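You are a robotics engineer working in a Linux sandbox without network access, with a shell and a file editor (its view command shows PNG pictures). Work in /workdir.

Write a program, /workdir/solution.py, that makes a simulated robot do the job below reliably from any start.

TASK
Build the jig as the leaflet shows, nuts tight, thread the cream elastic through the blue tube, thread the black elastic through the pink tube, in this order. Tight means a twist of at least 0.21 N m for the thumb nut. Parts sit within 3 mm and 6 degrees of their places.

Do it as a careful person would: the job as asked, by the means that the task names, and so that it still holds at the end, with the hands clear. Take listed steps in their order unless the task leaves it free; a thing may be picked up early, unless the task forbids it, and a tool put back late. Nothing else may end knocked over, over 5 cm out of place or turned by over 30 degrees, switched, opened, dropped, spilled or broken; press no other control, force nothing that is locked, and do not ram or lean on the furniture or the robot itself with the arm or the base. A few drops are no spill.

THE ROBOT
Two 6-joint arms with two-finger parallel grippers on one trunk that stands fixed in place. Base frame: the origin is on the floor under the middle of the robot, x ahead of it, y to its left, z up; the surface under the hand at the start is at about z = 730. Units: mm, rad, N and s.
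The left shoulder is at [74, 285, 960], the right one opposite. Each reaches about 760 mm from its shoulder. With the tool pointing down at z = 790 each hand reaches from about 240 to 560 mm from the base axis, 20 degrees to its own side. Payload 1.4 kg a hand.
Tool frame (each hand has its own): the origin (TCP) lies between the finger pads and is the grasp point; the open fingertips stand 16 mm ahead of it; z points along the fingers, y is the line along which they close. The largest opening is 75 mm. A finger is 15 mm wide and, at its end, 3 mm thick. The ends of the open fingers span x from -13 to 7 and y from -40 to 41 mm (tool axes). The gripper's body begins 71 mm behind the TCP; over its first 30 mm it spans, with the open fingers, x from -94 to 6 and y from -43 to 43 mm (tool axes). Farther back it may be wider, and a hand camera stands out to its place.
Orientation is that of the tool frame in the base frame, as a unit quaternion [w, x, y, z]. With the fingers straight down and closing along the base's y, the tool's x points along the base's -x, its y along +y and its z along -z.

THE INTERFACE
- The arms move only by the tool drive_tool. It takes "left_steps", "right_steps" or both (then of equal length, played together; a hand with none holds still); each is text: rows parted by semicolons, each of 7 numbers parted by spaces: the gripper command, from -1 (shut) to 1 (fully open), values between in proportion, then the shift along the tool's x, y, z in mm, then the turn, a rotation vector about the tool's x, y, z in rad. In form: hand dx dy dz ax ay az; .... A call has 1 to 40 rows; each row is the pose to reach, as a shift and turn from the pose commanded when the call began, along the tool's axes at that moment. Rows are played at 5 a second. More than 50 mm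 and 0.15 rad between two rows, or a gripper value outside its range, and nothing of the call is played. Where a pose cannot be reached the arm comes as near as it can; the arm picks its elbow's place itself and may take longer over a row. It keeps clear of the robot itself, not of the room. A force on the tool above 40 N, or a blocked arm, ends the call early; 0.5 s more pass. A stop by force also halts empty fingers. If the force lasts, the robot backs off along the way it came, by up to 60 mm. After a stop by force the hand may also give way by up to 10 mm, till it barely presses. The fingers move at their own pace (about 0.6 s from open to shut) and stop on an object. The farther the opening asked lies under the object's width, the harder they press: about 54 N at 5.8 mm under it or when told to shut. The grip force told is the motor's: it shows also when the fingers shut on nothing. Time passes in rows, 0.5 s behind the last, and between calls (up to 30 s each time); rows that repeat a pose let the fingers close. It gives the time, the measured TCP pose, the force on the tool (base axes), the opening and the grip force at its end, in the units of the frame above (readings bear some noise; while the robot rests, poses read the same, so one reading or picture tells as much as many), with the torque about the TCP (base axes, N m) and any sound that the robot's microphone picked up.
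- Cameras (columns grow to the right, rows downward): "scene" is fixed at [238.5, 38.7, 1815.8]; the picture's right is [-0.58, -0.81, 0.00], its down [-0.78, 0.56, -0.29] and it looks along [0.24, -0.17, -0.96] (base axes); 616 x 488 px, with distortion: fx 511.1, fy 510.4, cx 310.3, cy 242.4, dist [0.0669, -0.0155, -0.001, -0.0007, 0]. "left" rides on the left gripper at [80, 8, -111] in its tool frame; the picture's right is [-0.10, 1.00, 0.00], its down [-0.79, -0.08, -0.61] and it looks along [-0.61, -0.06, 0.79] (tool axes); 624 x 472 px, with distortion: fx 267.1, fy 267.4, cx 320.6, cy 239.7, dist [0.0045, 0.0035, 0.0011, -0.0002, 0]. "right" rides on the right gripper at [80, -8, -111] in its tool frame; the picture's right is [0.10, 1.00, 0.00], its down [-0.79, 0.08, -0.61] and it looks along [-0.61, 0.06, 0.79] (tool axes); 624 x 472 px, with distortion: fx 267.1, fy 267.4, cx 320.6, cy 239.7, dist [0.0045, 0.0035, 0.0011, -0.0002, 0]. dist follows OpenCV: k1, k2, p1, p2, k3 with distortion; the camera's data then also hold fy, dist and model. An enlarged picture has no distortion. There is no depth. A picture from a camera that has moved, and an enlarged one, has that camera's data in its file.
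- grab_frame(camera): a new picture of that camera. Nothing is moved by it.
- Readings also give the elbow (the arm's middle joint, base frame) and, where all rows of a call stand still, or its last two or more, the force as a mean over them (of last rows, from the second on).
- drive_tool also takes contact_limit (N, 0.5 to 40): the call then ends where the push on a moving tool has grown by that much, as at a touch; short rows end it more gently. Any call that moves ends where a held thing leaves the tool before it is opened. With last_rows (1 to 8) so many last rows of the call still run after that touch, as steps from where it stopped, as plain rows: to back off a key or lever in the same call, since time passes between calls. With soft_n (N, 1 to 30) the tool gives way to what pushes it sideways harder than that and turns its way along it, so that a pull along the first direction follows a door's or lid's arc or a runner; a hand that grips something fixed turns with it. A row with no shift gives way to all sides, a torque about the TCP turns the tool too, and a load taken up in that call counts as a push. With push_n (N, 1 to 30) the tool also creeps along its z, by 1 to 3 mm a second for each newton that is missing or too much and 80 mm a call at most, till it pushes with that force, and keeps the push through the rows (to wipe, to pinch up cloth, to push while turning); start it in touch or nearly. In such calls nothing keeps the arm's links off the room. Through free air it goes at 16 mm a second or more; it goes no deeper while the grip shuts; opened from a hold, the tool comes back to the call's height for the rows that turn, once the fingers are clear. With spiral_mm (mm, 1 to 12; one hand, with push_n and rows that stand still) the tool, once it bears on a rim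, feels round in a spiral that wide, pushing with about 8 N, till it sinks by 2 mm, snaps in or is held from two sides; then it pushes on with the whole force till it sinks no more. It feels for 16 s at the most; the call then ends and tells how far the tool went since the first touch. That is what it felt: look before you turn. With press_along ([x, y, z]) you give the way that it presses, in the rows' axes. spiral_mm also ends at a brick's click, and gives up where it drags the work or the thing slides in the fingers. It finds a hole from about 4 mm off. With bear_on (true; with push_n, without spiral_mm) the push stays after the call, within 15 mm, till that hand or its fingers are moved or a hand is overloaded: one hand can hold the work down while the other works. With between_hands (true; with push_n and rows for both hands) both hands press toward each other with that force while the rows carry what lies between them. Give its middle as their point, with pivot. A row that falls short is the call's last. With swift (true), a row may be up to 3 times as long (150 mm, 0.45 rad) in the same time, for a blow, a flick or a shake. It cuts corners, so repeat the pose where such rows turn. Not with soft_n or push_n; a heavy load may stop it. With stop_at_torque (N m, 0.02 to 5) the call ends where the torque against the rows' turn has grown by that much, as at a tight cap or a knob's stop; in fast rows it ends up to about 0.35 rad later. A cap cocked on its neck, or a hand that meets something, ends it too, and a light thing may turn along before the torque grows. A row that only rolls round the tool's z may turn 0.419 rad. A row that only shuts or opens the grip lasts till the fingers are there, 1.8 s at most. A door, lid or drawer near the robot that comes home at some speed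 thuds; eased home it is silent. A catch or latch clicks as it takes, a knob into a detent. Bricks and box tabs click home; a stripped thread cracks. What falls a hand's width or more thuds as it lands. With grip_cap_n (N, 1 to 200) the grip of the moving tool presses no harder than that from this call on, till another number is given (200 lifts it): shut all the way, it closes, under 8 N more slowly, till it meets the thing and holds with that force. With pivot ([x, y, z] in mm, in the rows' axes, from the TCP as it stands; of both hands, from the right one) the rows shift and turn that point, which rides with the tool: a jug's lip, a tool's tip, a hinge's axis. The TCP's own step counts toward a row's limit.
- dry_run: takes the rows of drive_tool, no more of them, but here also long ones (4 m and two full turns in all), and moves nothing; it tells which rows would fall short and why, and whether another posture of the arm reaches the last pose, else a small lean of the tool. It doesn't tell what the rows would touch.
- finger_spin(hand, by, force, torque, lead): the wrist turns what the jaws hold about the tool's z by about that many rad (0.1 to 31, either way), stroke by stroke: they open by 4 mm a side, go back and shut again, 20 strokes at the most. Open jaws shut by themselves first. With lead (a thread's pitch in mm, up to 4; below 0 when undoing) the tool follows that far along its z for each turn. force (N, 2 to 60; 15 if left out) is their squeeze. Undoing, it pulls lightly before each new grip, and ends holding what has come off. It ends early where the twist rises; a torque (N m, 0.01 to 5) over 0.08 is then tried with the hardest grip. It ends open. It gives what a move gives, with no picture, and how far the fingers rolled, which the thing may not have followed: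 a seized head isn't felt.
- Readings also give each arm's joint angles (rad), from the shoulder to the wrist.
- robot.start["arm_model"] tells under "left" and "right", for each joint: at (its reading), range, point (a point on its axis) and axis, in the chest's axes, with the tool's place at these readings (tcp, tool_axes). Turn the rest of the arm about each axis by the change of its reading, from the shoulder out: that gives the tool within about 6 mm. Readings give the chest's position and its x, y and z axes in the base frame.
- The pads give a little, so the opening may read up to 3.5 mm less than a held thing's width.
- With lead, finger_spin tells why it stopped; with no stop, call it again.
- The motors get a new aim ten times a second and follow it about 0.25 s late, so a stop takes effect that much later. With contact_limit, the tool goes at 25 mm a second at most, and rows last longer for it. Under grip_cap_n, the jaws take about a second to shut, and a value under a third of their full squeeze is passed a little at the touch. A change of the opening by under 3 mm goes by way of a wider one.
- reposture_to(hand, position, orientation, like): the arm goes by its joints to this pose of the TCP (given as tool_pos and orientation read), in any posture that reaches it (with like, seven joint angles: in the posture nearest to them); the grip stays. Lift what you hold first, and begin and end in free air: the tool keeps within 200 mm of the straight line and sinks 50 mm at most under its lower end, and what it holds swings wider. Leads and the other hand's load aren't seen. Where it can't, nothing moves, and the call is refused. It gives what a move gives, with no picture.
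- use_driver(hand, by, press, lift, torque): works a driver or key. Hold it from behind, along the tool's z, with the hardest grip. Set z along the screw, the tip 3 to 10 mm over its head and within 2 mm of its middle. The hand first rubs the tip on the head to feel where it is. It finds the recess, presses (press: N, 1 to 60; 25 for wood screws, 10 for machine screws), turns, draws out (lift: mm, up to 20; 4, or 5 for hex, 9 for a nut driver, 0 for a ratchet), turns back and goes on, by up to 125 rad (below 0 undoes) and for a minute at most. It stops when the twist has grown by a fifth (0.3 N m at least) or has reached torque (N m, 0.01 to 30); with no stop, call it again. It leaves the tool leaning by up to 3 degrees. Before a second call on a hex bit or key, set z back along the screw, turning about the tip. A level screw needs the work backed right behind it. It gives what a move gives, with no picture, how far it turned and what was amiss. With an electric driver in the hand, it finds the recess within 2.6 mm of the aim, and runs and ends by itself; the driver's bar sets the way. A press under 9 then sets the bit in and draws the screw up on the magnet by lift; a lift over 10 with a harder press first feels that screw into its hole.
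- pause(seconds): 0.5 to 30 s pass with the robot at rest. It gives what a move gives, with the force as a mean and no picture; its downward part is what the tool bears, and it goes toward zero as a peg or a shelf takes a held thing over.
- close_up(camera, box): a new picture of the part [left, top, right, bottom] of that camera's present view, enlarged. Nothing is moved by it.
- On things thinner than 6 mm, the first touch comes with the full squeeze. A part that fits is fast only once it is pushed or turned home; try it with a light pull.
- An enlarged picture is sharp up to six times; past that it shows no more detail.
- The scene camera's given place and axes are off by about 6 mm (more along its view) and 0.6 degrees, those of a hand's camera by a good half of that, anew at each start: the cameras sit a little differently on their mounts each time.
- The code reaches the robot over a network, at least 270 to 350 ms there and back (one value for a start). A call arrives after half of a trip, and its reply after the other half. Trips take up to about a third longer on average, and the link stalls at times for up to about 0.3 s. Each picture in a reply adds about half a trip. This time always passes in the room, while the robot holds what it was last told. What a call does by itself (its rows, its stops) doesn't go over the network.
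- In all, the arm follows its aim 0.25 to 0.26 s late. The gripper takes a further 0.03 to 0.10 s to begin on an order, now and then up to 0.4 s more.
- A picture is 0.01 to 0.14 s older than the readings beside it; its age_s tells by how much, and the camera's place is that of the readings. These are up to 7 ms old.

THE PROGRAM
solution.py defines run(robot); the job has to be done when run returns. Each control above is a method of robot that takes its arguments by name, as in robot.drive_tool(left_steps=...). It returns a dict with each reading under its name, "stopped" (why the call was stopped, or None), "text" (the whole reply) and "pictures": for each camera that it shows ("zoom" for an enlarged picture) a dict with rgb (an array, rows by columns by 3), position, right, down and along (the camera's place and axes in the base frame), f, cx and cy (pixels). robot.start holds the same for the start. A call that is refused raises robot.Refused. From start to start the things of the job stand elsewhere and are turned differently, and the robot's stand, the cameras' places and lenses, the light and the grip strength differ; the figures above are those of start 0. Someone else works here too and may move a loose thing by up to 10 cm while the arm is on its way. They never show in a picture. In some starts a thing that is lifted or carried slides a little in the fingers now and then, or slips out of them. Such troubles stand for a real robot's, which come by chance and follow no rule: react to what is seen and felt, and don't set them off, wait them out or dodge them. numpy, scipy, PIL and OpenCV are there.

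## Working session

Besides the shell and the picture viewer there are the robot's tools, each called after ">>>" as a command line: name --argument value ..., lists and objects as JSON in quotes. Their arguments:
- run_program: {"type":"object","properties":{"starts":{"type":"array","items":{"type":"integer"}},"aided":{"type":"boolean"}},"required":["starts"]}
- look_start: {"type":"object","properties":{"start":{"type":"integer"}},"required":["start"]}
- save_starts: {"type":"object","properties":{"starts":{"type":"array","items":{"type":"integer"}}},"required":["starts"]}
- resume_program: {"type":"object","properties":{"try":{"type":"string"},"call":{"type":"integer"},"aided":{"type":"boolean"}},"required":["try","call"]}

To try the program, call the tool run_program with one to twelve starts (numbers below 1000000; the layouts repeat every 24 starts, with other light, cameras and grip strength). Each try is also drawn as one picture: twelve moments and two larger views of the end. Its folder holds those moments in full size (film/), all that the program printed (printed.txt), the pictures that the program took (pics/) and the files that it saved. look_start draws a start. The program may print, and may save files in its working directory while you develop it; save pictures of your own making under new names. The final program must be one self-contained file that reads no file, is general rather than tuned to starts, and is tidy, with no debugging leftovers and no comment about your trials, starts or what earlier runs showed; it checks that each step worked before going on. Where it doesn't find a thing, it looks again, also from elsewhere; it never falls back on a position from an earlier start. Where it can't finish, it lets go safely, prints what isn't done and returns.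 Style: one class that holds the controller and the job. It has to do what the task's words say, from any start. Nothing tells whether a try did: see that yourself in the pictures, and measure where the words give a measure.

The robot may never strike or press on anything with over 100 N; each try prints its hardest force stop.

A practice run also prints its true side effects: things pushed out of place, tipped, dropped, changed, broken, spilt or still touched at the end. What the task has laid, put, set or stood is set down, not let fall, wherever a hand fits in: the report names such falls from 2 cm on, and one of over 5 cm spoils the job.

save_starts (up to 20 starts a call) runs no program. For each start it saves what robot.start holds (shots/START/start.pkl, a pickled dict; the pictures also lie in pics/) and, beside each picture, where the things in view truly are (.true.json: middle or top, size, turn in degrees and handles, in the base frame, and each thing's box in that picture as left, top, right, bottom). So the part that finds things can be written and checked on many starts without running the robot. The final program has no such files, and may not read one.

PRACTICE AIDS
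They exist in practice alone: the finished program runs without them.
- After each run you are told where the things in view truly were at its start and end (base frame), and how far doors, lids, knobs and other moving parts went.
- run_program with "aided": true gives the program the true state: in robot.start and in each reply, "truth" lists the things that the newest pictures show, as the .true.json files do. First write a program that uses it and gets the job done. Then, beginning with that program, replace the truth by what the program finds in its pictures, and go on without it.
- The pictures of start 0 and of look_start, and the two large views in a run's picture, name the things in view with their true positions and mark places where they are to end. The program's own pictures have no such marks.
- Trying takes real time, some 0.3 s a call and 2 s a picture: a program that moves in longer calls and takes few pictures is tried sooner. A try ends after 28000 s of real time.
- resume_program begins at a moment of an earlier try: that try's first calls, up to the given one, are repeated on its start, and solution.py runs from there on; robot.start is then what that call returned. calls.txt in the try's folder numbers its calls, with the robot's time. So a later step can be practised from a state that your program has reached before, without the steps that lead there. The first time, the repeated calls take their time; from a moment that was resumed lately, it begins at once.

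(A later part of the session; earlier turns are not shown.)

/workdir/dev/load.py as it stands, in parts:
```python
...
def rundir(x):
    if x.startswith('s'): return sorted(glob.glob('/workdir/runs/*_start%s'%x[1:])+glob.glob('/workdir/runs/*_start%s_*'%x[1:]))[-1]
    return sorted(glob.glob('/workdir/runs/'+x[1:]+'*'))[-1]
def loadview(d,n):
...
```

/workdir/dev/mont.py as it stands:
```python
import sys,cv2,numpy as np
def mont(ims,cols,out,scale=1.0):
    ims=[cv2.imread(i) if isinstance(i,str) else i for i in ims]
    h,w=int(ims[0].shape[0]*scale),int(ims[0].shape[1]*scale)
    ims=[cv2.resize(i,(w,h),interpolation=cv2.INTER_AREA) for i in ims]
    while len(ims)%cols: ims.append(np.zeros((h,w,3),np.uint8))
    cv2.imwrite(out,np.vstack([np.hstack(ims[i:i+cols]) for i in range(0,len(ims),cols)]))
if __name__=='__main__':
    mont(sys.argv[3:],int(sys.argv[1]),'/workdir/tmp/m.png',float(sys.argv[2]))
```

```bash
cd /workdir; cat dev/consts.py dev/arm.py dev/plan.py dev/job.py
```

```text
KIT = {"blue": 1, "pink": 1, "pipe": 2, "bar": 2, "nut": 2}
NAMES = {"blue": "blue tube", "pink": "pink tube", "pipe": "guide pipe", "bar": "clamp bar", "nut": "thumb nut",
         "red": "cream elastic's bodkin", "yellow": "black elastic's bodkin"}
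BODKINS = ("red", "yellow")
GRIPPED = {"blue": 44, "pink": 44, "pipe": 25, "bar": 12, "nut": 16, "red": 4.5, "yellow": 4.5}
SCAN = {"right": [(0.45, 270, 990, 0.03), (0.45, 400, 1000, -0.3), (-0.2, 400, 1000, -0.3), (-0.45, 280, 990, 0.03)],
        "left": [(0.0, 280, 990, 0.0), (-0.3, 400, 990, -0.35), (-0.65, 300, 990, 0.0)]}
CALIBRATION = {"right": [(180, -45, 0, 320), (100, -10, -0.45, 300), (100, 25, -0.35, 300), (180, -22, 0, 300),
                         (260, -10, 0.45, 300), (260, 25, 0.35, 300)],
               "left": [(140, -22, -0.35, 300), (100, -35, -0.35, 300), (240, -10, 0.7, 300), (200, -58, 0.35, 310),
                        (240, -58, 0.1, 320), (120, -20, -0.7, 460), (240, -50, 0.7, 520), (235, -58, 0.7, 440)]}
LEEWAYS = sorted(np.mgrid[-20:21:20, -30:21:10, -0.4:0.41:0.2, -40:121:40].reshape(4, -1).T,
                 key=lambda v: np.linalg.norm(v / [25, 12, 0.4, 50]))
BAR_TURNS = (-0.12, 0.12, -0.25, 0.25, -0.4, 0.4)
TUBE_LEAN = 0.22
TIGHT = 0.33  # N m as read, which holds up to 0.1 N m of the wrist's own friction
SEAT_SEARCH = {"blue": ([1.5, 1.5, 2, 0.03, 0.03, 1e-3], (0,)), "pink": ([1.5, 1.5, 2, 0.03, 0.03, 1e-3], (0,)),
               "pipe": ([0.8, 0.8, 2, 0.01, 0.01, 1e-3], (0, 3, -3, -6, -9, -12, -15)),
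               "bar": ([0.8, 0.8, 1.5, 0.02, 0.02, 0.1], (0, -3, -7, -12, -18)),
               "nut": ([0.3, 0.3, 1.2, 0.005, 0.005, 1e-3], (0, 2.5, 5, 7.5))}


# ---------------------------------------------------------------- the controller and the job

BAND = np.array([[-6, -24, -13, -11, -8, -10], [5, 13, 13, 11, 8, 10]]) / 1e3
JUMP = np.array([2.5, 4.0, 3.5, 2.5, 2.5, 2.5]) / 1e3
BACK_OFF = np.array([25, -55, -40, 50, 45, 50]) / 1e3
SHOULDER, ROLL = 1, 5
OTHER = {"right": "left", "left": "right"}
GRID = np.stack(np.meshgrid(np.arange(120, 860, 5.0), np.arange(-800, 400, 5.0), [TABLE], indexing="ij"), -1)[:, :, 0]


class Trouble(Exception):
    """A step didn't work out."""


class Part:
    """A loose part: its kind, its pose as last seen, and its place in the jig once it sits there."""

    def __init__(self, kind, T):
        self.kind, self.shape, self.T, self.seat = kind, SHAPES[kind], T, None

    @property
    def upright(self):
        return abs(self.T[2, 2]) > 0.7

    def points(self, T=None):
        return apply(self.T if T is None else T, self.shape.cloud)


def between(A, B, t):
    return pose(A[:3, :3] @ rot(t * rotvec(A[:3, :3].T @ B[:3, :3])), A[:3, 3] + t * (B[:3, 3] - A[:3, 3]))


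def gap(A, B):
    """Distance and angle between two poses."""
    cos = (np.trace(A[:3, :3].T @ B[:3, :3]) - 1) / 2
    return np.linalg.norm(A[:3, 3] - B[:3, 3]), np.arccos(np.clip(cos, -1, 1))


def straight(A, B, step=20.0):
    """Poses on the way from A (left out) to B."""
    far, turn = gap(A, B)
    n = int(max(far / step, turn / 0.12)) + 1
    return [between(A, B, (i + 1) / n) for i in range(n)]


def bearing(hand, point):
    """Azimuth and level distance of a point from the hand's shoulder."""
    v = (point - shoulder(hand))[:2]
    return azimuth(v), np.linalg.norm(v)


def post(hand, outward, reach, height, tilt=0.0):
    """A pose in the arm's own plane, the camera toward the robot; outward is away from the other arm."""
    a = -SIDE[hand] * outward
    return pose(hand_frame(a + np.pi, tilt), shoulder(hand) * [1, 1, 0] + reach * heading(a) + height * UP)


def look_pose(hand, target, side, tilt, distance, lean=0.0):
    """A pose from which the camera sees the target well clear of the fingers."""
    R = hand_frame(side, tilt) @ rx(lean)
    return pose(R, target - R @ ([80, -8 * SIDE[hand], -111] + distance * unit([-0.225, 0.02 * SIDE[hand], 1.087])))


def level(T, like):
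    """T with no more tilt than like has."""
    return pose(rz(rotvec(T[:3, :3] @ like[:3, :3].T)[2]) @ like[:3, :3], T[:3, 3])


def facing(T, G, kind):
    """The same pose of a symmetric part, told so that its y is the closing line and its length leads to the camera."""
    R = G[:3, :3].T @ T[:3, :3]
    if kind in BODKINS:
        return T
    if kind == "bar":
        return T @ pose(max([np.eye(3), rx(np.pi), ry(np.pi), rz(np.pi)], key=lambda C: np.trace((R @ C)[:2, :2])))
    flip = rx(np.pi) if kind != "nut" and R[0, 2] < 0 else np.eye(3)
    return T @ pose(flip @ rz(np.arctan2(-(R @ flip)[1, 0], (R @ flip)[1, 1])))


def squared(grip, kind):
    """The pose in the hand that the flat pads force on a part: centred, its long axis across the closing line."""
    long = 0 if kind in ("bar", *BODKINS) else 2
    axis = grip[:3, long]
    flat = unit(axis * [1, 0, 1])
    turn = rot(np.cross(axis, flat) / np.sinc(np.arccos(np.clip(axis @ flat, -1, 1)) / np.pi))
    pad = np.array([0, 0, 10.0])
    return pose(turn @ grip[:3, :3], (pad + turn @ (grip[:3, 3] - pad)) * [1, 0, 1])


FOOTPRINT = np.array([(x, y, 0) for x in np.linspace(-65, 65, 9) for y in np.linspace(-80, 80, 11)])


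def in_the_way(cloud, way):
    """Whether the base, at any of these poses, comes near the points."""
    return any((np.abs(apply(inv(B), cloud)[:, :2]) < [65 + 24, 80 + 24]).all(1).any() for B in way)


def drag_path(A, B):
    """The base's poses from A to B; it turns mostly toward the end."""
    n = len(straight(A, B, 15))
    return [pose(between(A, B, t ** 1.5)[:3, :3], between(A, B, t)[:3, 3]) for t in np.arange(1, n + 1) / n]


def exit_side(B):
    """Azimuth, in the base's own axes, of the pipes' end that is toward the right arm."""
    return 0.0 if B[1, 0] < 0 else np.pi


def robot_side(B):
    """Azimuth, in the base's own axes, of its long side's direction that is toward the robot."""
    return np.pi / 2 * np.sign(B[:2, 1] @ (shoulder("right") - B[:3, 3])[:2])


def lane_seat(y, side=0.0, lean=0.0):
    """A tube's or pipe's pose in the base, its axis toward side, rolled away from the studs by lean."""
    return pose(rx(-np.sign(y) * lean) @ hand_frame(side, np.pi / 2), [0, y, AXIS_Z])


def tube_poses(y, side):
    """The hand's usual poses, in the base's axes, when it lays a tube."""
    T = lane_seat(y, side, TUBE_LEAN) @ pose(ry(np.radians(-55)), [10, 0, 0])
    return [T, moved(T, 55 * UP)]


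def pipe_poses(y):
    """The hand's usual poses, in the base's axes, when it slides a pipe in."""
    return [pose(hand_frame(0, tilt), [x, y, z]) for x, z, tilt in
            ((-120, 80, 0.44), (-118, 66, 0.44), (-88, 66, 0.44), (-57, 66, 0.44), (-85, 100, 0), (-50, 54, 0))]


class Job:
    def __init__(self, robot):
        self.robot, self.reply = robot, robot.start
        self.lens = {h: {k: robot.start["pictures"][h][k] for k in ("f", "cx", "cy")} for h in SIDE}
        self.cal = Calibration({h: inv(self.reading(h)) @ camera_pose(robot.start["pictures"][h]) for h in SIDE})
        self.aim = {h: self.joints(h) for h in SIDE}
        self.lag = {h: np.zeros(6) for h in SIDE}
        self.opening = {h: 75.0 for h in SIDE}
        self.tint = {h: None for h in SIDE}
        self.calibrated = {h: False for h in SIDE}
        self.held = {h: None for h in SIDE}
        self.in_hand = {h: None for h in SIDE}
        self.parts, self.base_known, self.front_known, self.rounds, self.site = [], False, False, 0, None
        self.room = np.full(GRID.shape[:2], 1e3)
        self.free = {h: np.zeros(GRID.shape[:2], bool) for h in SIDE}
        self.fixtures = {h: np.zeros((0, 3)) for h in SIDE}
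        self.fed = set()

    # ------------------------------------------------------------ readings

    def reading(self, hand):
        w, x, y, z = self.reply[hand + "_orientation"]
        return pose(Rotation.from_quat([x, y, z, w]).as_matrix(), self.reply[hand + "_tool_pos"])

    def joints(self, hand):
        q = inverse(hand, self.reading(hand))
        return np.delete(self.reply[hand + "_joint angles"], 2) if q is None else q

    def tool(self, hand):
        return self.cal.tool(hand, self.joints(hand))

    def width(self, hand):
        return self.reply[hand + "_width"]

    # ------------------------------------------------------------ moving

    def play(self, hand, aims, hold=2, step=46.0, **options):
        """Send the motors through these joint aims. False where the rows were cut short."""
        poses, last = [], self.aim[hand]
        for aim in aims:
            far, turn = gap(forward(hand, last), forward(hand, aim))
            n = int(max(far / step, turn / 0.135)) + 1
            poses += [last + (aim - last) * (i + 1) / n for i in range(n)]
            last = aim
        poses += [last] * hold
        for first in range(0, len(poses), 40):
            back, chunk = inv(forward(hand, self.aim[hand])), poses[first:first + 40]
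            rows = [[self.opening[hand] / 37.5 - 1, *untwist(back @ forward(hand, q))] for q in chunk]
            text = ";".join(" ".join("%.4f" % v for v in row) for row in rows)
            self.reply = self.robot.drive_tool(**{hand + "_steps": text}, **options)
            self.aim[hand] = chunk[-1]
            if self.reply["stopped"] or "out of reach" in self.reply["text"]:
                self.resync(hand)
                self.check_hold(hand)
                return False
        return True

    def resync(self, hand):
        self.aim[hand], self.lag[hand] = self.joints(hand), np.zeros(6)

    def follow(self, hand, poses, touching=False, **options):
        """Pass through true tool poses, each joint's aim leading by what its friction holds back."""
        q, lag, aims = self.joints(hand), self.lag[hand], []
        for T in poses:
            goal = self.cal.readings(hand, T)
            if goal is None:
                raise Trouble("a pose is out of reach")
            lag, q = np.clip(lag + 20 * (goal - q), *BAND), goal
            aims.append(goal + lag)
        self.lag[hand] = lag
        done = self.play(hand, aims, **options)
        if done and not touching:
            self.aim[hand] = self.aim[hand] + 0.5 * np.clip(self.joints(hand) - q, -0.02, 0.02)
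        return done

    def line(self, hand, T, step=30.0, **options):
        return self.follow(hand, straight(self.tool(hand), T, step), **options)

    def settle(self, hand, T, within=1.0, point=(0, 0, 10), weights=np.eye(3), tries=4, lever=60.0):
        """Trim the pose. Joints stick and jump, so only those are moved that gain more than they scatter."""

        def miss(q):
            now = self.cal.tool(hand, q)
            return np.r_[weights @ (apply(T, point) - apply(now, point)), lever * rotvec(T[:3, :3] @ now[:3, :3].T)]

        for _ in range(tries):
            q, lag = self.joints(hand), self.lag[hand]
            error = miss(q)
            if np.linalg.norm(error[:3]) > 14:
                break
            J = np.column_stack([(error - miss(q + 1e-4 * e)) / 1e-4 for e in np.eye(6)])
            least, choice = max(error @ error - within ** 2, 0), None
            for bits in range(1, 64):
                used = np.array([bits >> i & 1 for i in range(6)], bool)
                change = np.zeros(6)
                change[used] = np.linalg.lstsq(J[:, used], error, rcond=None)[0]
                scatter = JUMP * used * np.where(change * lag > 0, 1.0, 1.3)
                left = np.sum((error - J @ change) ** 2) + np.sum((J * scatter) ** 2) * 0.6
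                if left < least:
                    least, choice = left, change
            if choice is None:
                break
            self.lag[hand] = np.where(choice == 0, lag, np.where(choice > 0, BAND[1], BAND[0]))
            self.play(hand, [self.aim[hand] + choice + 0.85 * (self.lag[hand] - lag)], hold=2)
        return np.linalg.norm(miss(self.joints(hand))[:3])

    def land(self, hand, aim):
        """Come down on this aim with every joint from a set side, as then friction stops them alike each time."""
        self.play(hand, [aim + BACK_OFF, aim + BACK_OFF, aim])
        self.lag[hand] = np.where(BACK_OFF > 0, *BAND)

    def swing(self, hand, joint, point):
        """The way (mm per rad) that a point of the tool takes when this joint alone turns."""
        turned = self.cal.tool(hand, self.joints(hand) + 1e-3 * np.eye(6)[joint])
        return (apply(turned, point) - apply(self.tool(hand), point)) * 1e3

    def nudge(self, hand, joint, change, rows=2):
        """Turn one joint alone: with the others at rest, the tool's way is known."""
        start, lag = self.aim[hand], 0.4 * self.lag[hand]
        lag[joint] = BAND[int(change > 0), joint]
        change, self.lag[hand] = change * np.eye(6)[joint] + lag - self.lag[hand], lag
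        return self.play(hand, [start + change * (i + 1) / rows for i in range(rows)], hold=3)

    def nod(self, hand, depth):
        self.nudge(hand, SHOULDER, -depth / self.swing(hand, SHOULDER, (0, 0, 10))[2])

    def fingers(self, hand, opening, **options):
        self.opening[hand] = float(np.clip(opening, 0, 75))
        self.play(hand, [], hold=2, **options)
        return self.width(hand)

    # ------------------------------------------------------------ finding a way

    def things(self, *skip):
        """Shape and pose of all that is known to lie about."""
        found = [(p.shape, p.T) for p in self.parts if p not in skip and p not in self.held.values()]
        return found + ([(SHAPES["base"], self.cal.base())] if self.base_known and "base" not in skip else [])

    def obstacles(self, hand, *skip):
        other = self.tool(OTHER[hand])
        points = [apply(T, shape.cloud) for shape, T in self.things(*skip)]
        return np.vstack(points + [*self.fixtures.values(), apply(other, HAND.cloud[::6]), apply(other, hand_corners(75))])

    def clearance(self, hand, T, points, opening=None, floor=TABLE):
        """Least distance of the hand at T, and of what it holds, from the points, the floor and the trunk."""
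        opening = self.width(hand) if opening is None else opening
        corners = apply(T, hand_corners(opening))
        room = min(corners[:, 2].min() - floor, body_distance(hand, T, corners), 40.0)
        local = apply(inv(T), points[np.abs(points - T[:3, 3]).max(1) < 260])
        near = local[(np.abs(local - [0, 0, -90]) < [145, 105, 150]).all(1)]
        if len(near):
            room = min(room, hand_distance(near, opening).min())
        if self.held[hand]:
            shape, grip = self.held[hand].shape, self.in_hand[hand]
            near = apply(inv(grip), local[np.abs(local - grip[:3, 3]).max(1) < shape.radius + 40])
            room = min(room, apply(T @ grip, shape.corners)[:, 2].min() - floor, shape.distance(near).min(initial=40))
        return room

    def slack(self, hand, T):
        q = self.cal.readings(hand, T)
        return -1.0 if q is None else min(slack(hand, T), slack(hand, forward(hand, q)))

    def leeway(self, hand, T):
        """The joints' slack, with 10 mm to the robot's own body counting like 0.1 rad."""
        return min(self.slack(hand, T), body_distance(hand, T, apply(T, hand_corners(50))) / 100)

    def raised(self, hand, T, level):
        """T lifted till the hand and its load are above that level, and drawn in as far as reach demands."""
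        low = apply(T, hand_corners(self.width(hand)))[:, 2].min()
        if self.held[hand]:
            low = min(low, apply(T @ self.in_hand[hand], self.held[hand].shape.corners)[:, 2].min())
        inward = -heading(bearing(hand, T[:3, 3])[0])
        for pull in (0, 20, 45, 80, 120, -30, -60, -100):
            up = moved(T, max(level - low, 0) * UP + pull * inward)
            if self.leeway(hand, up) > 0.03:
                return up
        return T

    def sweep(self, hand, A, B):
        """Poses from A to B with all joints turning evenly."""
        a, b = inverse(hand, A), inverse(hand, B)
        if a is None or b is None:
            return straight(A, B)
        fine = [forward(hand, a + (b - a) * t) for t in np.linspace(0, 1, 9)]
        far, turn = np.max([gap(x, y) for x, y in zip(fine, fine[1:])], 0) * 8
        n = int(max(far / 38, turn / 0.12)) + 1
        return [forward(hand, a + (b - a) * (i + 1) / n) for i in range(n)]

    def route(self, hand, goal):
        """The lowest way to the goal that keeps clear of everything known."""
        start, points = self.tool(hand), self.obstacles(hand)
        ends = [(T, self.clearance(hand, T, points)) for T in (start, goal)]
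        best, best_room = None, -np.inf
        for level in (0, 765, 800, 850, 885, 920, None):
            stops = [self.raised(hand, T, 885 if level is None else level) for T in (start, goal)]
            if level is None:
                stops.insert(1, post(hand, -SIDE[hand] * bearing(hand, start[:3, 3] / 2 + goal[:3, 3] / 2)[0], 320, 980))
            path = straight(start, stops[0], 30)
            for A, B in zip(stops, stops[1:]):
                path += self.sweep(hand, A, B)
            path += straight(stops[-1], goal, 30)
            room = np.inf
            for A, B in zip([start] + path, path):
                for T in (between(A, B, 0.5), B):
                    wanted = min([18] + [spare - 1 + 0.12 * gap(T, end)[0] for end, spare in ends])
                    room = min(room, self.clearance(hand, T, points) - wanted, 1e3 * self.slack(hand, T) + 40)
                if room <= best_room:
                    break
            if room > best_room:
                best, best_room = path, room
            if room >= 0:
                break
        if best_room < -12:
            raise Trouble("no clear way for the " + hand + " arm")
        return [B for A, B in zip([start] + best, best) if max(gap(A, B)) > 1e-3] or [goal]

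    def travel(self, hand, goal, **options):
        for _ in range(2):
            if self.follow(hand, self.route(hand, goal), **options):
                return
            self.line(hand, self.raised(hand, self.tool(hand), 860))
        raise Trouble("the " + hand + " arm was stopped on its way")

    def park(self, hand):
        self.travel(hand, post(hand, 0.45, 260, 990), hold=0)

    # ------------------------------------------------------------ looking

    def look(self, hand, points=None, margin=20.0):
        """A picture of the hand's camera, enlarged on the points with that much (mm) around them."""
        lens, size = self.lens[hand], np.array([624.0, 472.0])
        lo, hi = np.zeros(2), size
        if points is not None:
            near = apply(inv(self.cal.camera(hand, self.joints(hand))), np.reshape(points, (-1, 3)))
            depth = np.maximum(near[:, 2:], 40)
            uv, pad = lens["f"] * near[:, :2] / depth + [lens["cx"], lens["cy"]], lens["f"] * margin / depth
            lo, hi = np.clip((uv - pad).min(0), 0, size), np.clip((uv + pad).max(0), 0, size)
            half = size * np.clip(((hi - lo) / size).max(), 1 / 6, 1) / 2
            middle = np.clip((lo + hi) / 2, half, size - half)
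            lo, hi = middle - half, middle + half
        picture = self.robot.close_up(camera=hand, box=[int(round(v)) for v in (*lo, *hi)])["pictures"]["zoom"]
        q = inverse(hand, camera_pose(picture) @ inv(self.cal.given[hand]))
        q = self.joints(hand) if q is None else q
        view = View(picture, hand, q, self.width(hand), self.cal.mount(hand), self.cal.camera(hand, q), self.tint[hand])
        if self.tint[hand] is None:
            self.tint[hand] = view.table
        return view

    def repose(self, view):
        view.cam, view.mount = self.cal.camera(view.hand, view.joints), self.cal.mount(view.hand)

    def viewpoint(self, hand, target, distance, toward=None, steep=0.95):
        """Go where the camera sees the target from about that elevation, and from the azimuth toward."""
        q, points, choices = self.joints(hand), self.obstacles(hand), []
        for side in bearing(hand, target)[0] + np.pi + np.linspace(-1.8, 1.8, 13):
            for tilt in np.radians([-55, -40, -25, -10, 5, 20, 35]):
                for lean in (0, -0.4, 0.4):
                    T = look_pose(hand, target, side, tilt, distance, lean)
                    goal = inverse(hand, T)
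                    if goal is not None:
                        eye = unit(apply(T, [80, 0, -111]) - target)
                        cost = 0.25 * np.abs(goal - q).max() + 2 * abs(np.arcsin(eye[2]) - steep) + 0.3 * abs(lean)
                        if toward is not None:
                            cost += 1.5 * abs(wrap(azimuth(eye) - toward)) * np.cos(steep)
                        choices.append((cost, T))
        for _, T in sorted(choices, key=lambda c: c[0]):
            if self.slack(hand, T) > 0.06 and self.clearance(hand, T, points) > 20:
                return self.travel(hand, T)
        raise Trouble("no place to look from")

    def jig(self):
        """The base's shape with all that sits in it."""
        return SHAPES["base"].carrying([(p.shape, p.seat) for p in self.parts if p.seat is not None])

    def base_in(self, view, doubt=0.0):
        """Take in a sight of the base. Gives its pose as this view has it, or None."""
        others = [(p.shape, p.T) for p in self.parts if p.seat is None and p not in self.held.values()]
        fit = find_base(view, self.jig(), self.cal.base(), doubt, others + self.loads(), self.calibrated[view.hand])
        if fit.score < 0.5:
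            return None
        seen = inv(view.cam) @ fit.T
        if self.cal.see_base(view, fit) > 5:
            self.cal.set_base(fit.T, 10.0)
            self.cal.see_base(view, fit)
        self.repose(view)
        for part in self.parts:
            if part.seat is not None:
                part.T = self.cal.base() @ part.seat
        return view.cam @ seen

    def loads(self):
        return [(self.held[h].shape, self.tool(h) @ self.in_hand[h]) for h in SIDE if self.held[h]]

    def check_hold(self, hand):
        """Raise where the fingers have lost their part."""
        part = self.held[hand]
        if part and self.width(hand) < 0.5 * GRIPPED[part.kind]:
            part.T = self.tool(hand) @ self.in_hand[hand]
            part.T[2, 3] = TABLE + 20
            self.held[hand] = None
            raise Trouble("the " + NAMES[part.kind] + " slipped out of the fingers")
```

```bash
cd /workdir; cat dev/pick.py
```

```text
    # ------------------------------------------------------------ taking and setting down

    def grasps(self, part, T, to_fit):
        """Ways to take the part at T, as tool pose, opening and cost: to fit it, or just to move it."""
        kind, middle, found = part.kind, T[:3, 3], []
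        upright, top = abs(T[2, 2]) > 0.7, part.points(T)[:, 2].max()
        around = np.arange(24) * np.pi / 12

        def add(side, tilt, touch, opening, cost=0.0, pad=(0, 0, 10)):
            R = hand_frame(side, np.radians(tilt))
            G = pose(R, touch - R @ pad)
            lift = max(TABLE + 2.5 - apply(G, hand_corners(opening))[:, 2].min(), 0)
            if to_fit or apply(G, [7, 0, 16])[2] + lift < top - 5:
                found.append((moved(G, lift * UP), opening, cost + abs(tilt) / 15 * (not to_fit)))

        if kind == "bar":
            axis = azimuth(T[:3, 0])
            for side in (axis, axis + np.pi):
                if to_fit:
                    add(side, 0, middle, 42)
                    continue
                for tilt in (0, -20, -40, -55):
                    for skew in (0, -0.4, 0.4, -0.8, 0.8):
                        for along in (0, 30, 50):
                            add(side + skew, tilt, middle + along * heading(side), 42 + 41 * abs(skew),
                                8 * abs(skew) + along / 15)
        elif kind == "nut":
            for side in around:
                for tilt in (0, -20, -40, -50, -55) if not to_fit else (0,) if T[2, 2] > 0 else (-50,):
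                    add(side, tilt, middle, 54)
        elif not upright:
            for side in azimuth(T[:3, 2]) + np.array([0, np.pi]):
                for tilt in (0, -15) if to_fit else (0, -20, -40):
                    if kind == "pipe" and to_fit:
                        add(side, -tilt, middle - 28 * heading(side) - 4 * UP, 48, pad=(7, 0, 16))
                    else:
                        add(side, tilt, middle - 5 * UP, 48 if kind == "pipe" else 68, pad=(0, 0, 14))
                        for skew in () if to_fit else (-0.4, 0.4):
                            add(side + skew, tilt, middle - 5 * UP, 75, 4, pad=(0, 0, 14))
        else:
            for side in around:
                if not to_fit:
                    for tilt in (0, -20, -40, -55, -63, -72):
                        add(side, tilt, middle + (26 if kind == "pipe" else 6) * UP, 55 if kind == "pipe" else 72)
                elif kind == "pipe":
                    for tilt in (-65, -72, -58):
                        add(side, tilt, middle + 28 * UP - 4 * heading(side), 55, abs(tilt + 65) / 5, (7, 0, 16))
                else:
                    add(side, -55, middle + 10 * heading(side), 72, pad=(0, 0, 0))
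        return found

    def best_grasp(self, hand, grasps, points, rise=55.0):
        """The grasp with the most room and reach: its room, tool pose and opening, or None."""
        q, ranked, best = self.joints(hand), [], (-np.inf, None)
        for G, opening, cost in grasps:
            reach = min(self.slack(hand, G), self.slack(hand, moved(G, rise * UP)) + 0.02)
            if reach > 0.07:
                ranked.append((25 * min(reach, 0.3) - cost - np.abs(inverse(hand, G) - q).max(), G, opening))
        for merit, G, opening in sorted(ranked, key=lambda r: -r[0]):
            if merit + 14 < best[0]:
                break
            room = min(self.clearance(hand, moved(G, z * UP), points, opening, TABLE - 20) for z in (0, rise / 2, rise))
            merit += min(room, 14) - 30 * (room < 4)
            if merit > best[0]:
                best = merit, (room, G, opening)
        return best[1]

    def sight(self, hand, part, low=False):
        """Look at the part where it is expected and correct its pose. False where it isn't there."""
        view, others = self.look(hand, apply(part.T, part.shape.corners), 28), self.things(part)
        spread = spread_for(part.kind, part.T, 2.5, 2.0) if low else spread_for(part.kind, part.T, 6.0, 1.0)
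        T = best_shift(view, part.shape, part.T, 14, others, level=not low)[1]
        fits = [refine([view], part.shape, start, spread, 4, others) for start in (part.T, T)]
        fit = refine([view], part.shape, max(fits, key=lambda f: f.score).T, spread, 2, others)
        if part.kind == "nut" and not low:
            over = best_shift(view, part.shape, fit.T @ pose(rx(np.pi)), 14, others, level=True)[1]
            for reach in (4, 2):
                other = refine([view], part.shape, over, spread, reach, others)
                over = other.T
            say("nut", fit.score, "turned over", other.score)
            # A nut that lies hub up shows nearly all the edges of one that lies hub down, but not the reverse.
            if other.score + 0.13 * np.sign(part.T[2, 2]) > fit.score:
                fit, part.T = other, part.T @ pose(rx(np.pi))
        if fit.score > 0.5 and colour_match(view, part.kind, fit.T, others)[0] > 0.2:
            part.T = level(fit.T, part.T)
            return True
        return False

    def search(self, hand, part):
        """Find a part that isn't where it was: first nearby, then all over the table."""
        for distance, steep in ((300, 1.1), (380, 0.9)):
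            self.viewpoint(hand, np.r_[part.T[:2, 3], TABLE + 10], distance, steep=steep)
            fits = find_loose(self.look(hand), part.kind, self.things(part))
            fits = [f for f in fits if f.score > 0.55 and self.stranger(part.kind, f.T, 30, part)]
            if fits and gap(fits[0].T, part.T)[0] < 220:
                part.T = fits[0].T
                return
        self.recount()
        raise Trouble("the " + NAMES[part.kind] + " wasn't where it had been")

    def pick(self, hand, part, to_fit):
        """Take the part up. False where no grasp serves."""
        if self.held[hand]:
            self.put_down(hand)
        seen = False
        for _ in range(5):
            choice = self.best_grasp(hand, self.grasps(part, part.T, to_fit), self.obstacles(hand, part))
            if choice is None or choice[0] < 4:
                return False
            _, G, self.opening[hand] = choice
            before, low = part.T, G[2, 2] > -0.85
            if low and not seen:
                self.viewpoint(hand, part.T[:3, 3], 210, azimuth(apply(G, [80, 0, -111]) - G[:3, 3]), 0.85)
                seen = self.sight(hand, part)
                if not seen:
                    self.search(hand, part)
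                continue
            self.travel(hand, moved(G, (40 if low else 55) * UP), hold=3)
            if not self.sight(hand, part, low):
                seen = False
                self.search(hand, part)
                continue
            G = part.T @ inv(before) @ G
            if gap(before, part.T)[0] > 12 or gap(before, part.T)[1] > 0.2 or self.slack(hand, G) < 0.03:
                continue
            if self.close_on(hand, part, G):
                return True
            seen = False
        raise Trouble("the " + NAMES[part.kind] + " couldn't be taken up")

    def close_on(self, hand, part, G, away=30 * UP):
        """Come down on the grasp, shut the fingers and move off by away. False where they hold nothing."""
        self.follow(hand, [moved(G, z * UP) for z in (36, 22, 10, 0)], hold=3)
        if gap(self.tool(hand), G)[0] < 7:
            high = self.tool(hand)[2, 3] - G[2, 3]
            if part.kind not in BODKINS:
                self.settle(hand, G)
            elif high > 0.5:
                self.nod(hand, high + 0.5)
            tool, opening = self.tool(hand), self.opening[hand]
            width = self.fingers(hand, 0)
            if 0.75 < width / GRIPPED[part.kind] < 1.9:
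                if part.kind == "bar" and part.upright != (width > 13):
                    part.T = moved(part.T, (-2 if width > 13 else 2) * UP) @ pose(rx(np.pi / 2))
                part.T = facing(part.T, G, part.kind)
                self.held[hand], self.in_hand[hand] = part, squared(inv(tool) @ part.T, part.kind)
                self.line(hand, moved(G, away))
                self.check_hold(hand)
                return True
            self.fingers(hand, opening)
        self.line(hand, moved(G, 55 * UP))
        return False

    def let_go(self, hand, opening, back):
        """Open the fingers and draw the hand back by that shift."""
        part, T = self.held[hand], self.tool(hand)
        self.fingers(hand, opening)
        if part:
            part.T, self.held[hand] = T @ self.in_hand[hand], None
        self.line(hand, moved(T, back), hold=0)

    def free_spot(self, hand, part, rest, also=()):
        """A pose on the table for the held part, resting as in rest, handy and out of the base's way.
        also holds further tool poses, in the part's axes, that have to be feasible there."""
        cells = GRID[::3, ::3].reshape(-1, 3)
        reach = np.linalg.norm(cells[:, :2] - shoulder(hand)[:2], axis=1)
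        cells = cells[(reach > 250) & (reach < 460) & (self.room_at(cells) > 40) & (cells[:, 1] < 0)]
        site, points = self.cal.base() if self.site is None else self.site, self.obstacles(hand, part)
        way = np.array([B[:2, 3] for B in straight(self.cal.base(), site)])
        local = np.abs(apply(inv(site), cells))
        merit = np.minimum(self.spare(cells, part), 110) + 0.5 * np.minimum(self.room_at(cells), 80)
        merit -= 0.08 * np.linalg.norm(cells - rest[:3, 3], axis=1)
        merit -= 3 * np.maximum(np.linalg.norm(cells[:, :2] - shoulder(hand)[:2], axis=1) - 425, 0)
        merit -= 2 * np.maximum(165 - cKDTree(way).query(cells[:, :2])[0], 0)
        merit -= 40 * (part.kind in ("pipe", "blue", "pink")) * (local[:, :2] < [260, 120]).all(1)
        camera = azimuth((rest @ inv(self.in_hand[hand]))[:3, 0])
        for cell in cells[np.argsort(-merit)[:200:2]]:
            for turn in (0, 0.5, -0.5, 1.0, -1.0, 1.5, -1.5):
                T = pose(rz(bearing(hand, cell)[0] + np.pi + turn - camera) @ rest[:3, :3], [*cell[:2], rest[2, 3]])
                poses, cloud = [T @ G for G in (inv(self.in_hand[hand]), *also)], part.points(T)[::5]
                if (min(self.leeway(hand, moved(G, z * UP)) for G in poses for z in (0, 50)) > 0.08
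                        and self.spare(cloud, part).min() > 25 and self.room_at(cloud).min() > 15
                        and not in_the_way(cloud, straight(self.cal.base(), site))
                        and min(self.clearance(hand, G, points, 75, TABLE - 40) for G in poses) > 10):
                    return T
        raise Trouble("no free place for the " + NAMES[part.kind])

    def touch_down(self, hand, rest):
        G = rest @ inv(self.in_hand[hand])
        self.travel(hand, moved(G, 30 * UP))
        self.check_hold(hand)
        self.follow(hand, [moved(G, z * UP) for z in (16, 6, 1, -2.5)], touching=True, hold=3)

    def put_down(self, hand):
        """Set the held part down on a free place, the way up that it was taken."""
        part = self.held[hand]
        if part.kind in BODKINS:
            return self.lay_handy(hand)
        rest = self.free_spot(hand, part, part.T)
        self.touch_down(hand, rest)
        self.let_go(hand, min(self.width(hand) + 24, 75), 60 * UP)
        part.T = pose(rest[:3, :3], [*part.T[:2, 3], rest[2, 3]])

    def tip_over(self, hand):
        """Set the held bar down leaning so far that it settles on its next face."""
        part = self.held[hand]
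        rest = self.free_spot(hand, part, pose(part.T[:3, :3] @ rx(0.9), [*part.T[:2, 3], TABLE + 12]))
        self.touch_down(hand, rest)
        self.let_go(hand, self.width(hand) + 6, -25 * self.tool(hand)[:3, 2] + 8 * UP)
        self.line(hand, moved(self.tool(hand), 40 * UP))

    def flip(self, hand):
        """Turn the held nut over: stand it on its rim, tilt the open fingers back, and take it the other half."""
        part = self.held[hand]
        G = part.T @ inv(self.in_hand[hand])

        def tilted(degrees, middle, offset=(0, 0, 10)):
            R = hand_frame(azimuth(G[:3, 0]), np.radians(degrees))
            return pose(R, middle - R @ offset)

        middle = np.r_[part.T[:2, 3], TABLE + 15.5]
        on_rim = tilted(32, middle, self.in_hand[hand][:3, 3]) @ self.in_hand[hand]
        back = [inv(on_rim) @ tilted(degrees, middle) for degrees in range(32, -51, -8)]
        rest = self.free_spot(hand, part, on_rim, back[::5])
        self.touch_down(hand, moved(rest, 2 * UP))
        self.fingers(hand, 38)
        self.follow(hand, [rest @ T for T in back], hold=3)
        self.fingers(hand, 0)
        self.check_hold(hand)
        self.follow(hand, [moved(rest @ T, 14 * UP) for T in back[::-1]] + [moved(rest @ back[0], z * UP) for z in (6, 0, -4)],
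                    touching=True, hold=3)
        self.let_go(hand, 50, 60 * UP)

    def rake(self, hand, part):
        """Draw a part that can't be gripped toward the arm with the shut fingers' tips. False where there is no way."""
        cloud, points, ranked = part.points(), self.obstacles(hand, part), []
        along = heading(long_axis(cloud))
        half = np.ptp(cloud @ along) / 2
        inward = bearing(hand, part.T[:3, 3])[0] + np.pi
        for offset in (0, -0.45 * half, 0.45 * half, -0.85 * half, 0.85 * half) if half > 30 else (0,):
            spot = part.T[:3, 3] + offset * along
            for turn in (0, -0.5, 0.5, -1.0, 1.0):
                pull = heading(inward + turn)
                strip = cloud[np.abs((cloud - spot) @ np.cross(UP, pull)) < 5]
                behind, top = ((spot - strip) @ pull).max(), cloud[:, 2].max()
                spare = min(self.spare((cloud[::9, None] + np.outer([30, 70], pull)).reshape(-1, 3), part).min(), 20)
                for back, height, cost in ((behind + 13, TABLE + 4, 0), (behind + 5, TABLE + 4, 6), (0, top - 1, 25)):
                    for tilt in np.radians([0, -25, -45, -52, -57]):
                        R = hand_frame(inward, tilt)
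                        G = pose(R, np.r_[(spot - back * pull)[:2], height] - R @ [7, 0, 16])
                        if min(self.slack(hand, G), self.slack(hand, moved(G, 35 * UP))) > 0.015:
                            ranked.append((cost + 4 * abs(turn) + abs(offset) / 10 - spare, G, pull, 6.0 * (back == 0)))
        for _, G, pull, press in sorted(ranked, key=lambda r: r[0]):
            if min(self.clearance(hand, moved(G, s), points, 0, TABLE - 3) for s in (35 * UP, 0, 40 * pull, 80 * pull)) > 4:
                self.opening[hand] = 0.0
                self.travel(hand, moved(G, 35 * UP))
                self.follow(hand, [moved(G, z * UP) for z in (20, 8, -press)]
                            + [moved(G, s * pull - press * UP) for s in range(8, 81, 8)], touching=True)
                self.line(hand, moved(G, 74 * pull + 45 * UP), hold=0)
                part.T = moved(part.T, 60 * pull)
                return True
        return False

    def shift(self, part):
        """Move a part to a free place. Where it is hemmed in a neighbour goes first; from afar it is drawn nearer."""
        hand = "right"
        if self.pick(hand, part, False):
            return self.put_down(hand)
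        others = [p for p in self.parts if p.seat is None and p is not part]
        alone = self.best_grasp(hand, self.grasps(part, part.T, False), self.obstacles(hand, part, *others))
        if alone is None or alone[0] < 4:
            if self.rake(hand, part):
                return self.search(hand, part)
            alone = 0, pose(hand_frame(bearing(hand, part.T[:3, 3])[0] + np.pi, -0.9), part.T[:3, 3]), 40
        for other in sorted(others, key=lambda p: hand_distance(apply(inv(alone[1]), p.points()), alone[2]).min())[:2]:
            if self.pick(hand, other, False):
                return self.put_down(hand)
        raise Trouble("the " + NAMES[part.kind] + " can't be reached")

    def take(self, kind):
        """Take up a loose part of that kind so that it can be fitted."""
        hand = "right"
        for _ in range(7):
            loose = [p for p in self.of_kind(kind) if p.seat is None]
            if not loose:
                self.recount()
                continue
            loose.sort(key=lambda p: bearing(hand, p.T[:3, 3])[1])
            part = next((p for p in loose if self.pick(hand, p, True)), None)
            if part is None:
                self.shift(loose[0])
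                continue
            if kind == "nut" and part.T[2, 2] < 0:
                self.flip(hand)
            elif kind == "bar" and not part.upright:
                self.tip_over(hand)
            else:
                return part
            self.search(hand, part)
        raise Trouble("no " + NAMES[kind] + " could be taken up")

    def make_room(self, poses, opening):
        """Move the loose parts away that the right hand would meet in these poses."""
        for part in [p for p in self.parts if p.seat is None]:
            if min(hand_distance(apply(inv(T), part.points()), opening).min() for T in poses) < 10:
                self.shift(part)

    # ------------------------------------------------------------ moving the base within reach

    def reach_at(self, B):
        """Least joint slack over the poses that the job needs with the base at B."""
        d = heading(exit_side(B))
        least = min(self.leeway("right", B @ T) for y in (-LANE_Y, LANE_Y) for T in pipe_poses(y))
        for s in (-1, 1):
            if least > 0:
                lane = s * LANE_Y * np.array([0, 1, 0])
                least = min(
                    least, max(min(self.leeway("right", B @ T) for T in tube_poses(s * LANE_Y, a)) for a in (0, np.pi)),
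                    *(self.slack("right", B @ pose(hand_frame(robot_side(B) + a), [s * STUD_X, 0, 135])) for a in (-1, 0, 1)),
                    *(self.leeway("left", B @ pose(hand_frame(azimuth(-d), -0.6), lane - x * d + 75 * UP)) for x in (50, 190)),
                    *(self.leeway("right", B @ pose(hand_frame(azimuth(-d), -0.1), lane + x * d + 62 * UP)) for x in (62, 270)))
        return least

    def on_table(self, B, margin):
        """Whether the base at B, and the strip where the bodkins come out, lie on bare table."""
        strip = [x * heading(exit_side(B)) + [0, y, 0] for x in (100, 200, 300) for y in (-LANE_Y, LANE_Y)]
        return self.room_at(apply(B, np.vstack([FOOTPRINT, strip]))).min() >= margin

    def choose_site(self):
        """Where the base is to stand, and the parts that are in its way there."""
        now, loose = self.cal.base(), [(p, p.points()[::7]) for p in self.parts if p.seat is None]
        sites = [pose(rz(yaw), [x, y, TABLE]) for x in range(355, 470, 15) for y in range(-260, -100, 15)
                 for turn in np.radians(np.arange(88, 135, 8)) for yaw in (turn, turn - np.pi)]
        best, tight = (np.inf, None, []), min(self.room_at(apply(now, FOOTPRINT)).min(), 10)
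        for effort, B in sorted(((0.1 * gap(now, B)[0] + 25 * gap(now, B)[1], B) for B in sites), key=lambda s: s[0]):
            if effort > best[0]:
                break
            if not self.on_table(B, 15) or sum(in_the_way(c, [B]) for _, c in loose) * 50 + effort > best[0]:
                continue
            way, reach = drag_path(now, B), self.reach_at(B)
            if reach > 0.15 and all(self.room_at(apply(T, FOOTPRINT)).min() >= tight for T in way):
                blocking = [p for p, cloud in loose if in_the_way(cloud, way)]
                cost = effort + 50 * len(blocking) + 200 * max(0.3 - reach, 0) + 15 * (not self.on_table(B, 35))
                cost += sum(25 for p, c in loose if p.kind == "pipe" and p not in blocking
                            and (np.abs(apply(inv(B), p.T[:3, 3])[:2]) < [200, 110]).all())
                best = min(best, (cost, B, blocking), key=lambda b: b[0])
        if best[1] is None:
            raise Trouble("no place for the base within reach")
        return best[1:]

    def look_at_base(self, hand="right", doubt=0.4, toward=None, near=290):
        """Measure the base again; where it isn't found, look for it all over the table."""
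        for distance, margin in ((near, 5 + 25 * doubt), (380, 120)):
            self.viewpoint(hand, self.cal.base()[:3, 3] + 35 * UP, distance, toward)
            view = self.look(hand, apply(self.cal.base(), SHAPES["base"].corners), margin)
            base = self.base_in(view, doubt)
            if base is not None:
                return view, base
            doubt = 3.0 if self.calibrated[hand] else 1.0
        self.locate_base(self.scan("right"))
        raise Trouble("the base wasn't where it had been")

    def drag(self, site):
        """Slide the base toward the site, by a rail or, where that is out of reach, by a stud."""
        hand, now = "right", self.cal.base()
        points, best = self.obstacles(hand, "base"), (0.0, None)
        holds = [(side, 46.5, 38.0) for side in (-np.pi / 2, np.pi / 2)]
        holds += [(side, 61.0, 30.0) for side in np.arange(12) * np.pi / 6]
        for side, depth, opening in holds:
            way = drag_path(now, site if depth < 50 else pose(now[:3, :3], now[:3, 3] * 0.4 + site[:3, 3] * 0.6))
            for x in (-STUD_X, STUD_X):
                for tilt in (-25, -10, -40):
                    R = hand_frame(side, np.radians(tilt))
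                    grip = pose(R, [x, 0, 0] - R @ [0, 0, 10] * [1, 1, 0])
                    grip[2, 3] = depth - apply(grip, hand_corners(opening))[:, 2].min()
                    if min(self.slack(hand, moved(now @ grip, z * UP)) for z in (0, 65)) < 0.07:
                        continue
                    n, least = 0, 0.3
                    for B in way:
                        least_here = self.slack(hand, moved(B @ grip, 20 * UP))
                        if least_here < 0.07 or self.clearance(hand, B @ grip, points, opening) < 6:
                            break
                        n, least = n + 1, min(least, least_here)
                    merit = n / len(way) * (1.0 if depth < 50 else 0.35) + 0.2 * least * (n > 0)
                    if merit > best[0]:
                        best = merit, (grip, opening, way[:n])
        if best[1] is None:
            raise Trouble("the base can't be reached")
        grip, self.opening[hand], way = best[1]
        self.travel(hand, moved(now @ grip, 65 * UP), hold=3)
        base = self.base_in(self.look(hand, apply(now, SHAPES["base"].corners)), 0.3)
        if base is None or gap(base, now)[0] > 15:
            return
        G = base @ grip
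        self.follow(hand, [moved(G, z * UP) for z in (48, 30, 14, 0)], hold=3)
        if gap(self.tool(hand), G)[0] < 7 and self.fingers(hand, 0) > 4:
            self.slide_base(hand, base, way)
        self.let_go(hand, best[1][1], 70 * UP)

    def slide_base(self, hand, base, way):
        """Lead the gripped base along the way. The arm is soft, so it leans on till the base is there."""
        grip = inv(base) @ self.tool(hand)

        def got():
            tool = self.tool(hand)
            R = rz(azimuth(tool[:3, 1]) - azimuth(grip[:3, 1]))
            return pose(R, np.r_[(apply(tool, [0, 0, 10]) - R @ apply(grip, [0, 0, 10]))[:2], TABLE])

        self.follow(hand, [moved(B @ grip, 20 * UP) for B in [base] + way], touching=True, step=18, hold=3)
        for _ in range(6):
            far, turn = gap(got(), way[-1])
            goal = self.cal.readings(hand, way[-1] @ inv(got()) @ self.tool(hand))
            say("slid", got(), far, turn, np.array(self.reply["right_contact_force"]))
            if goal is None or far < 6 and turn < 0.05 or self.width(hand) < 4:
                break
            if not self.play(hand, [self.aim[hand] + (goal - self.joints(hand)) * min(0.8, 14 / far)], step=6, hold=3):
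                break
        self.line(hand, self.tool(hand), touching=True)
        self.cal.set_base(got())

    def set_base_right(self):
        """Bring the base to where both arms can work on it."""
        for _ in range(12):
            if not self.front_known:
                self.read_front()
            now = self.cal.base()
            if self.reach_at(now) > 0.1 and self.on_table(now, 5):
                self.site = None
                if self.front_known:
                    return
                raise Trouble("the base's FRONT label wasn't made out")
            self.site, blocking = self.choose_site()
            if blocking:
                self.shift(blocking[0])
            else:
                self.drag(self.site)
                self.look_at_base(doubt=1.0)
        raise Trouble("the base couldn't be brought within reach")
```

```bash
cd /workdir; sed -i "s|    return sorted(glob.glob('/workdir/runs/'+x\[1:\]+'\*'))\[-1\]|    if os.path.isdir('/workdir/runs/'+x[1:]): return '/workdir/runs/'+x[1:]\n    return sorted(glob.glob('/workdir/runs/'+x[1:]+'*'))[-1]|" dev/load.py; grep -n "def find_streak" -A75 dev/detect.py; grep -n "measure_bodkin" runs/031_start1/log.txt | head; cat dev/show.py
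```

```text
152:def find_streak(view, kind, region, depths):
153-    """The longest narrow patch of a bodkin's colour in the region: its ends' pixels, the slimmer end first,
154-    and how much slimmer (mm) that is. None where there is none."""
155-    scale = view.f / np.mean(depths)
156-    mask = ((view.colour(kind) > 0.5) & (view.own == 0)).astype(np.uint8)
157-    mask = cv2.morphologyEx(mask, cv2.MORPH_CLOSE, np.ones((3, 3), np.uint8))
158-    disc = cv2.getStructuringElement(cv2.MORPH_ELLIPSE, (int(17 * view.f / np.min(depths)) | 1,) * 2)
159-    mask &= region & ~cv2.dilate(cv2.morphologyEx(mask, cv2.MORPH_OPEN, disc), np.ones((5, 5), np.uint8)).astype(bool)
160-    count, label, stats, _ = cv2.connectedComponentsWithStats(mask)
161-    patches = [np.argwhere(label == i)[:, ::-1] / scale for i in range(1, count) if stats[i, 4] > 6 * scale ** 2 + 3]
162-    narrow = [p for p in patches if len(p) > 50 * scale ** 2 and 0.6 < np.sqrt(np.linalg.eigvalsh(np.cov(p.T))[0]) < 4.5]
163-    if not narrow:
164-        return None
165-    points = max(narrow, key=len)
166-    for _ in range(2):
167-        middle, axes = points.mean(0), np.linalg.eigh(np.cov(points.T))[1]
168-        span = np.ptp((points - middle) @ axes[:, 1]) / 2
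169-        points = np.vstack([p for p in patches if np.abs((p - middle) @ axes[:, 0]).mean() < 4.5
170-                            and np.abs((p - middle) @ axes[:, 1]).min() < span + 20])
171-    across, along = ((points - middle) @ axes).T
172-    ends = np.array([along.min(), along.max()])
173-    widths = [np.ptp(across[np.abs(along - end) < 5]) for end in ends]
174-    pixels = scale * (middle + ends[:, None] * axes[:, 1])
175-    return pixels[np.argsort(widths)], abs(widths[0] - widths[1])
176-
177-
178-def fit_bodkin(sightings, guess, spread, pivot=0.0, others=(), doubt=0.3, ends=2):
179-    """The bodkin's pose from its streaks, given as view and end pixels, and its misfit (mm).
180-
181-    spread bounds the shift (mm) and the pitch and yaw (rad) about the point pivot on its length,
182-    doubt the error of each camera's place. Of the tip and the rear, only the first ends count as
183-    free to be seen; an end that runs out of sight tells only the streak's line.
184-    """
185-    tips = np.array([[74.0, 0, 0], [-75.0, 0, 0]])
186-    spread = np.r_[spread, [doubt] * 3 * len(sightings)]
187-
188-    def placed(d):
189-        return guess @ pose(rz(d[4]) @ ry(d[3]), d[:3] + [pivot, 0, 0]) @ pose(None, [-pivot, 0, 0])
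190-
191-    rules = []
192-    for i, (view, pixels) in enumerate(sightings):
193-        drawn = view.project(apply(guess, tips))
194-        pixels = pixels if (pixels[0] - pixels[1]) @ (drawn[0] - drawn[1]) > 0 else pixels[::-1]
195-        eye, rays = view.cam[:3, 3], [unit(r) for r in view.rays(pixels)]
196-        normal = unit(np.cross(*rays))
197-        for k, (tip, ray, end) in enumerate(zip(tips, rays, pixels)):
198-            spot = np.linalg.lstsq(np.column_stack([guess[:3, 0], -ray]), eye - guess[:3, 3], rcond=None)[0][0]
199-            rules.append(([np.clip(spot, -75, 75), 0, 0], i, normal / 0.6))
200-            beyond = apply(guess, [[spot + np.sign(tip[0]) * 5, 0, 0]])
201-            hidden = any(s.hides(apply(inv(T), beyond), apply(inv(T), eye), -3)[0] for s, T in others)
202-            if k < ends and view.open_at(end + 6 * unit(end - pixels[1 - k])) and not hidden:
203-                rules.append((tip, i, np.cross(normal, ray)))
204-
205-    def misfit(d):
206-        T, eyes = placed(d), [view.cam[:3, 3] for view, _ in sightings] + d[5:].reshape(-1, 3)
207-        return np.r_[[(apply(T, point) - eyes[i]) @ weight for point, i, weight in rules], d / spread]
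208-
209-    found = least_squares(misfit, np.zeros(len(spread)), loss="soft_l1", f_scale=2.0, x_scale=spread)
210-    return placed(found.x), 0.6 * np.abs(found.fun[:len(rules)]).max()
211-
212-
213-def strand_at(view, x):
214-    """How clearly a thin strand crosses x, just outside a pipe's mouth; the view is posed in the pipe's axes."""
215-    clear = []
216-    for out in (0, 4, 8):
217-        uv = view.project([(x + np.sign(x) * out, y, -12 - out) for y in np.arange(-30, 30, 0.5)])
218-        profile, seen = view.at(view.log, uv), view.open_at(uv)
219-        ridge = ((profile[7:-7] - profile[:-14]) * (profile[7:-7] - profile[14:])).sum(1)
220-        clear.append(np.sqrt(np.max(ridge * seen[:-14] * seen[14:], initial=0)))
221-    return np.median(clear)
1109:1189.0 #488      measure_bodkin left red@401,121
1118:1196.9 #492      measure_bodkin -> v124
1242:1306.7 #542      measure_bodkin left yellow@550,71
1251:1315.7 #546      measure_bodkin -> v139
"""show.py run n1 n2 ... [-s scale] [-c cols] [-r raw]: overlay the last fit of each kind on the saved views -> tmp/m.png"""
import sys
exec(open('/workdir/dev/load.py').read())
if __name__=='__main__':
    a=sys.argv[1:]; opt={'-s':0.8,'-c':3,'-r':0}
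    for k in opt:
        if k in a: i=a.index(k); opt[k]=float(a[i+1]); del a[i:i+2]
    ims=[]; d=None
    for x in a:
        if not x.lstrip('-').isdigit(): d=rundir(x); continue
        n=int(x)
        if n<0: n+=len(glob.glob(d+'/views/*.pkl'))
        v=loadview(d,n); last={}
        for k,T,s in v.fits: last[k]=(T,s)
        im=v.rgb[...,::-1].copy() if opt['-r'] else overlay(v,[(SHAPES[k],v.cam@T) for k,(T,s) in last.items()])
        cv2.putText(im,'%s v%d '%(d.split('/')[-1],n)+' '.join('%s %.2f'%(k,s) for k,(T,s) in last.items()),(4,462),0,0.55,(255,255,255),2); ims.append(im)
    mont(ims,min(int(opt['-c']),len(ims)),'/workdir/tmp/m.png',opt['-s'])
```

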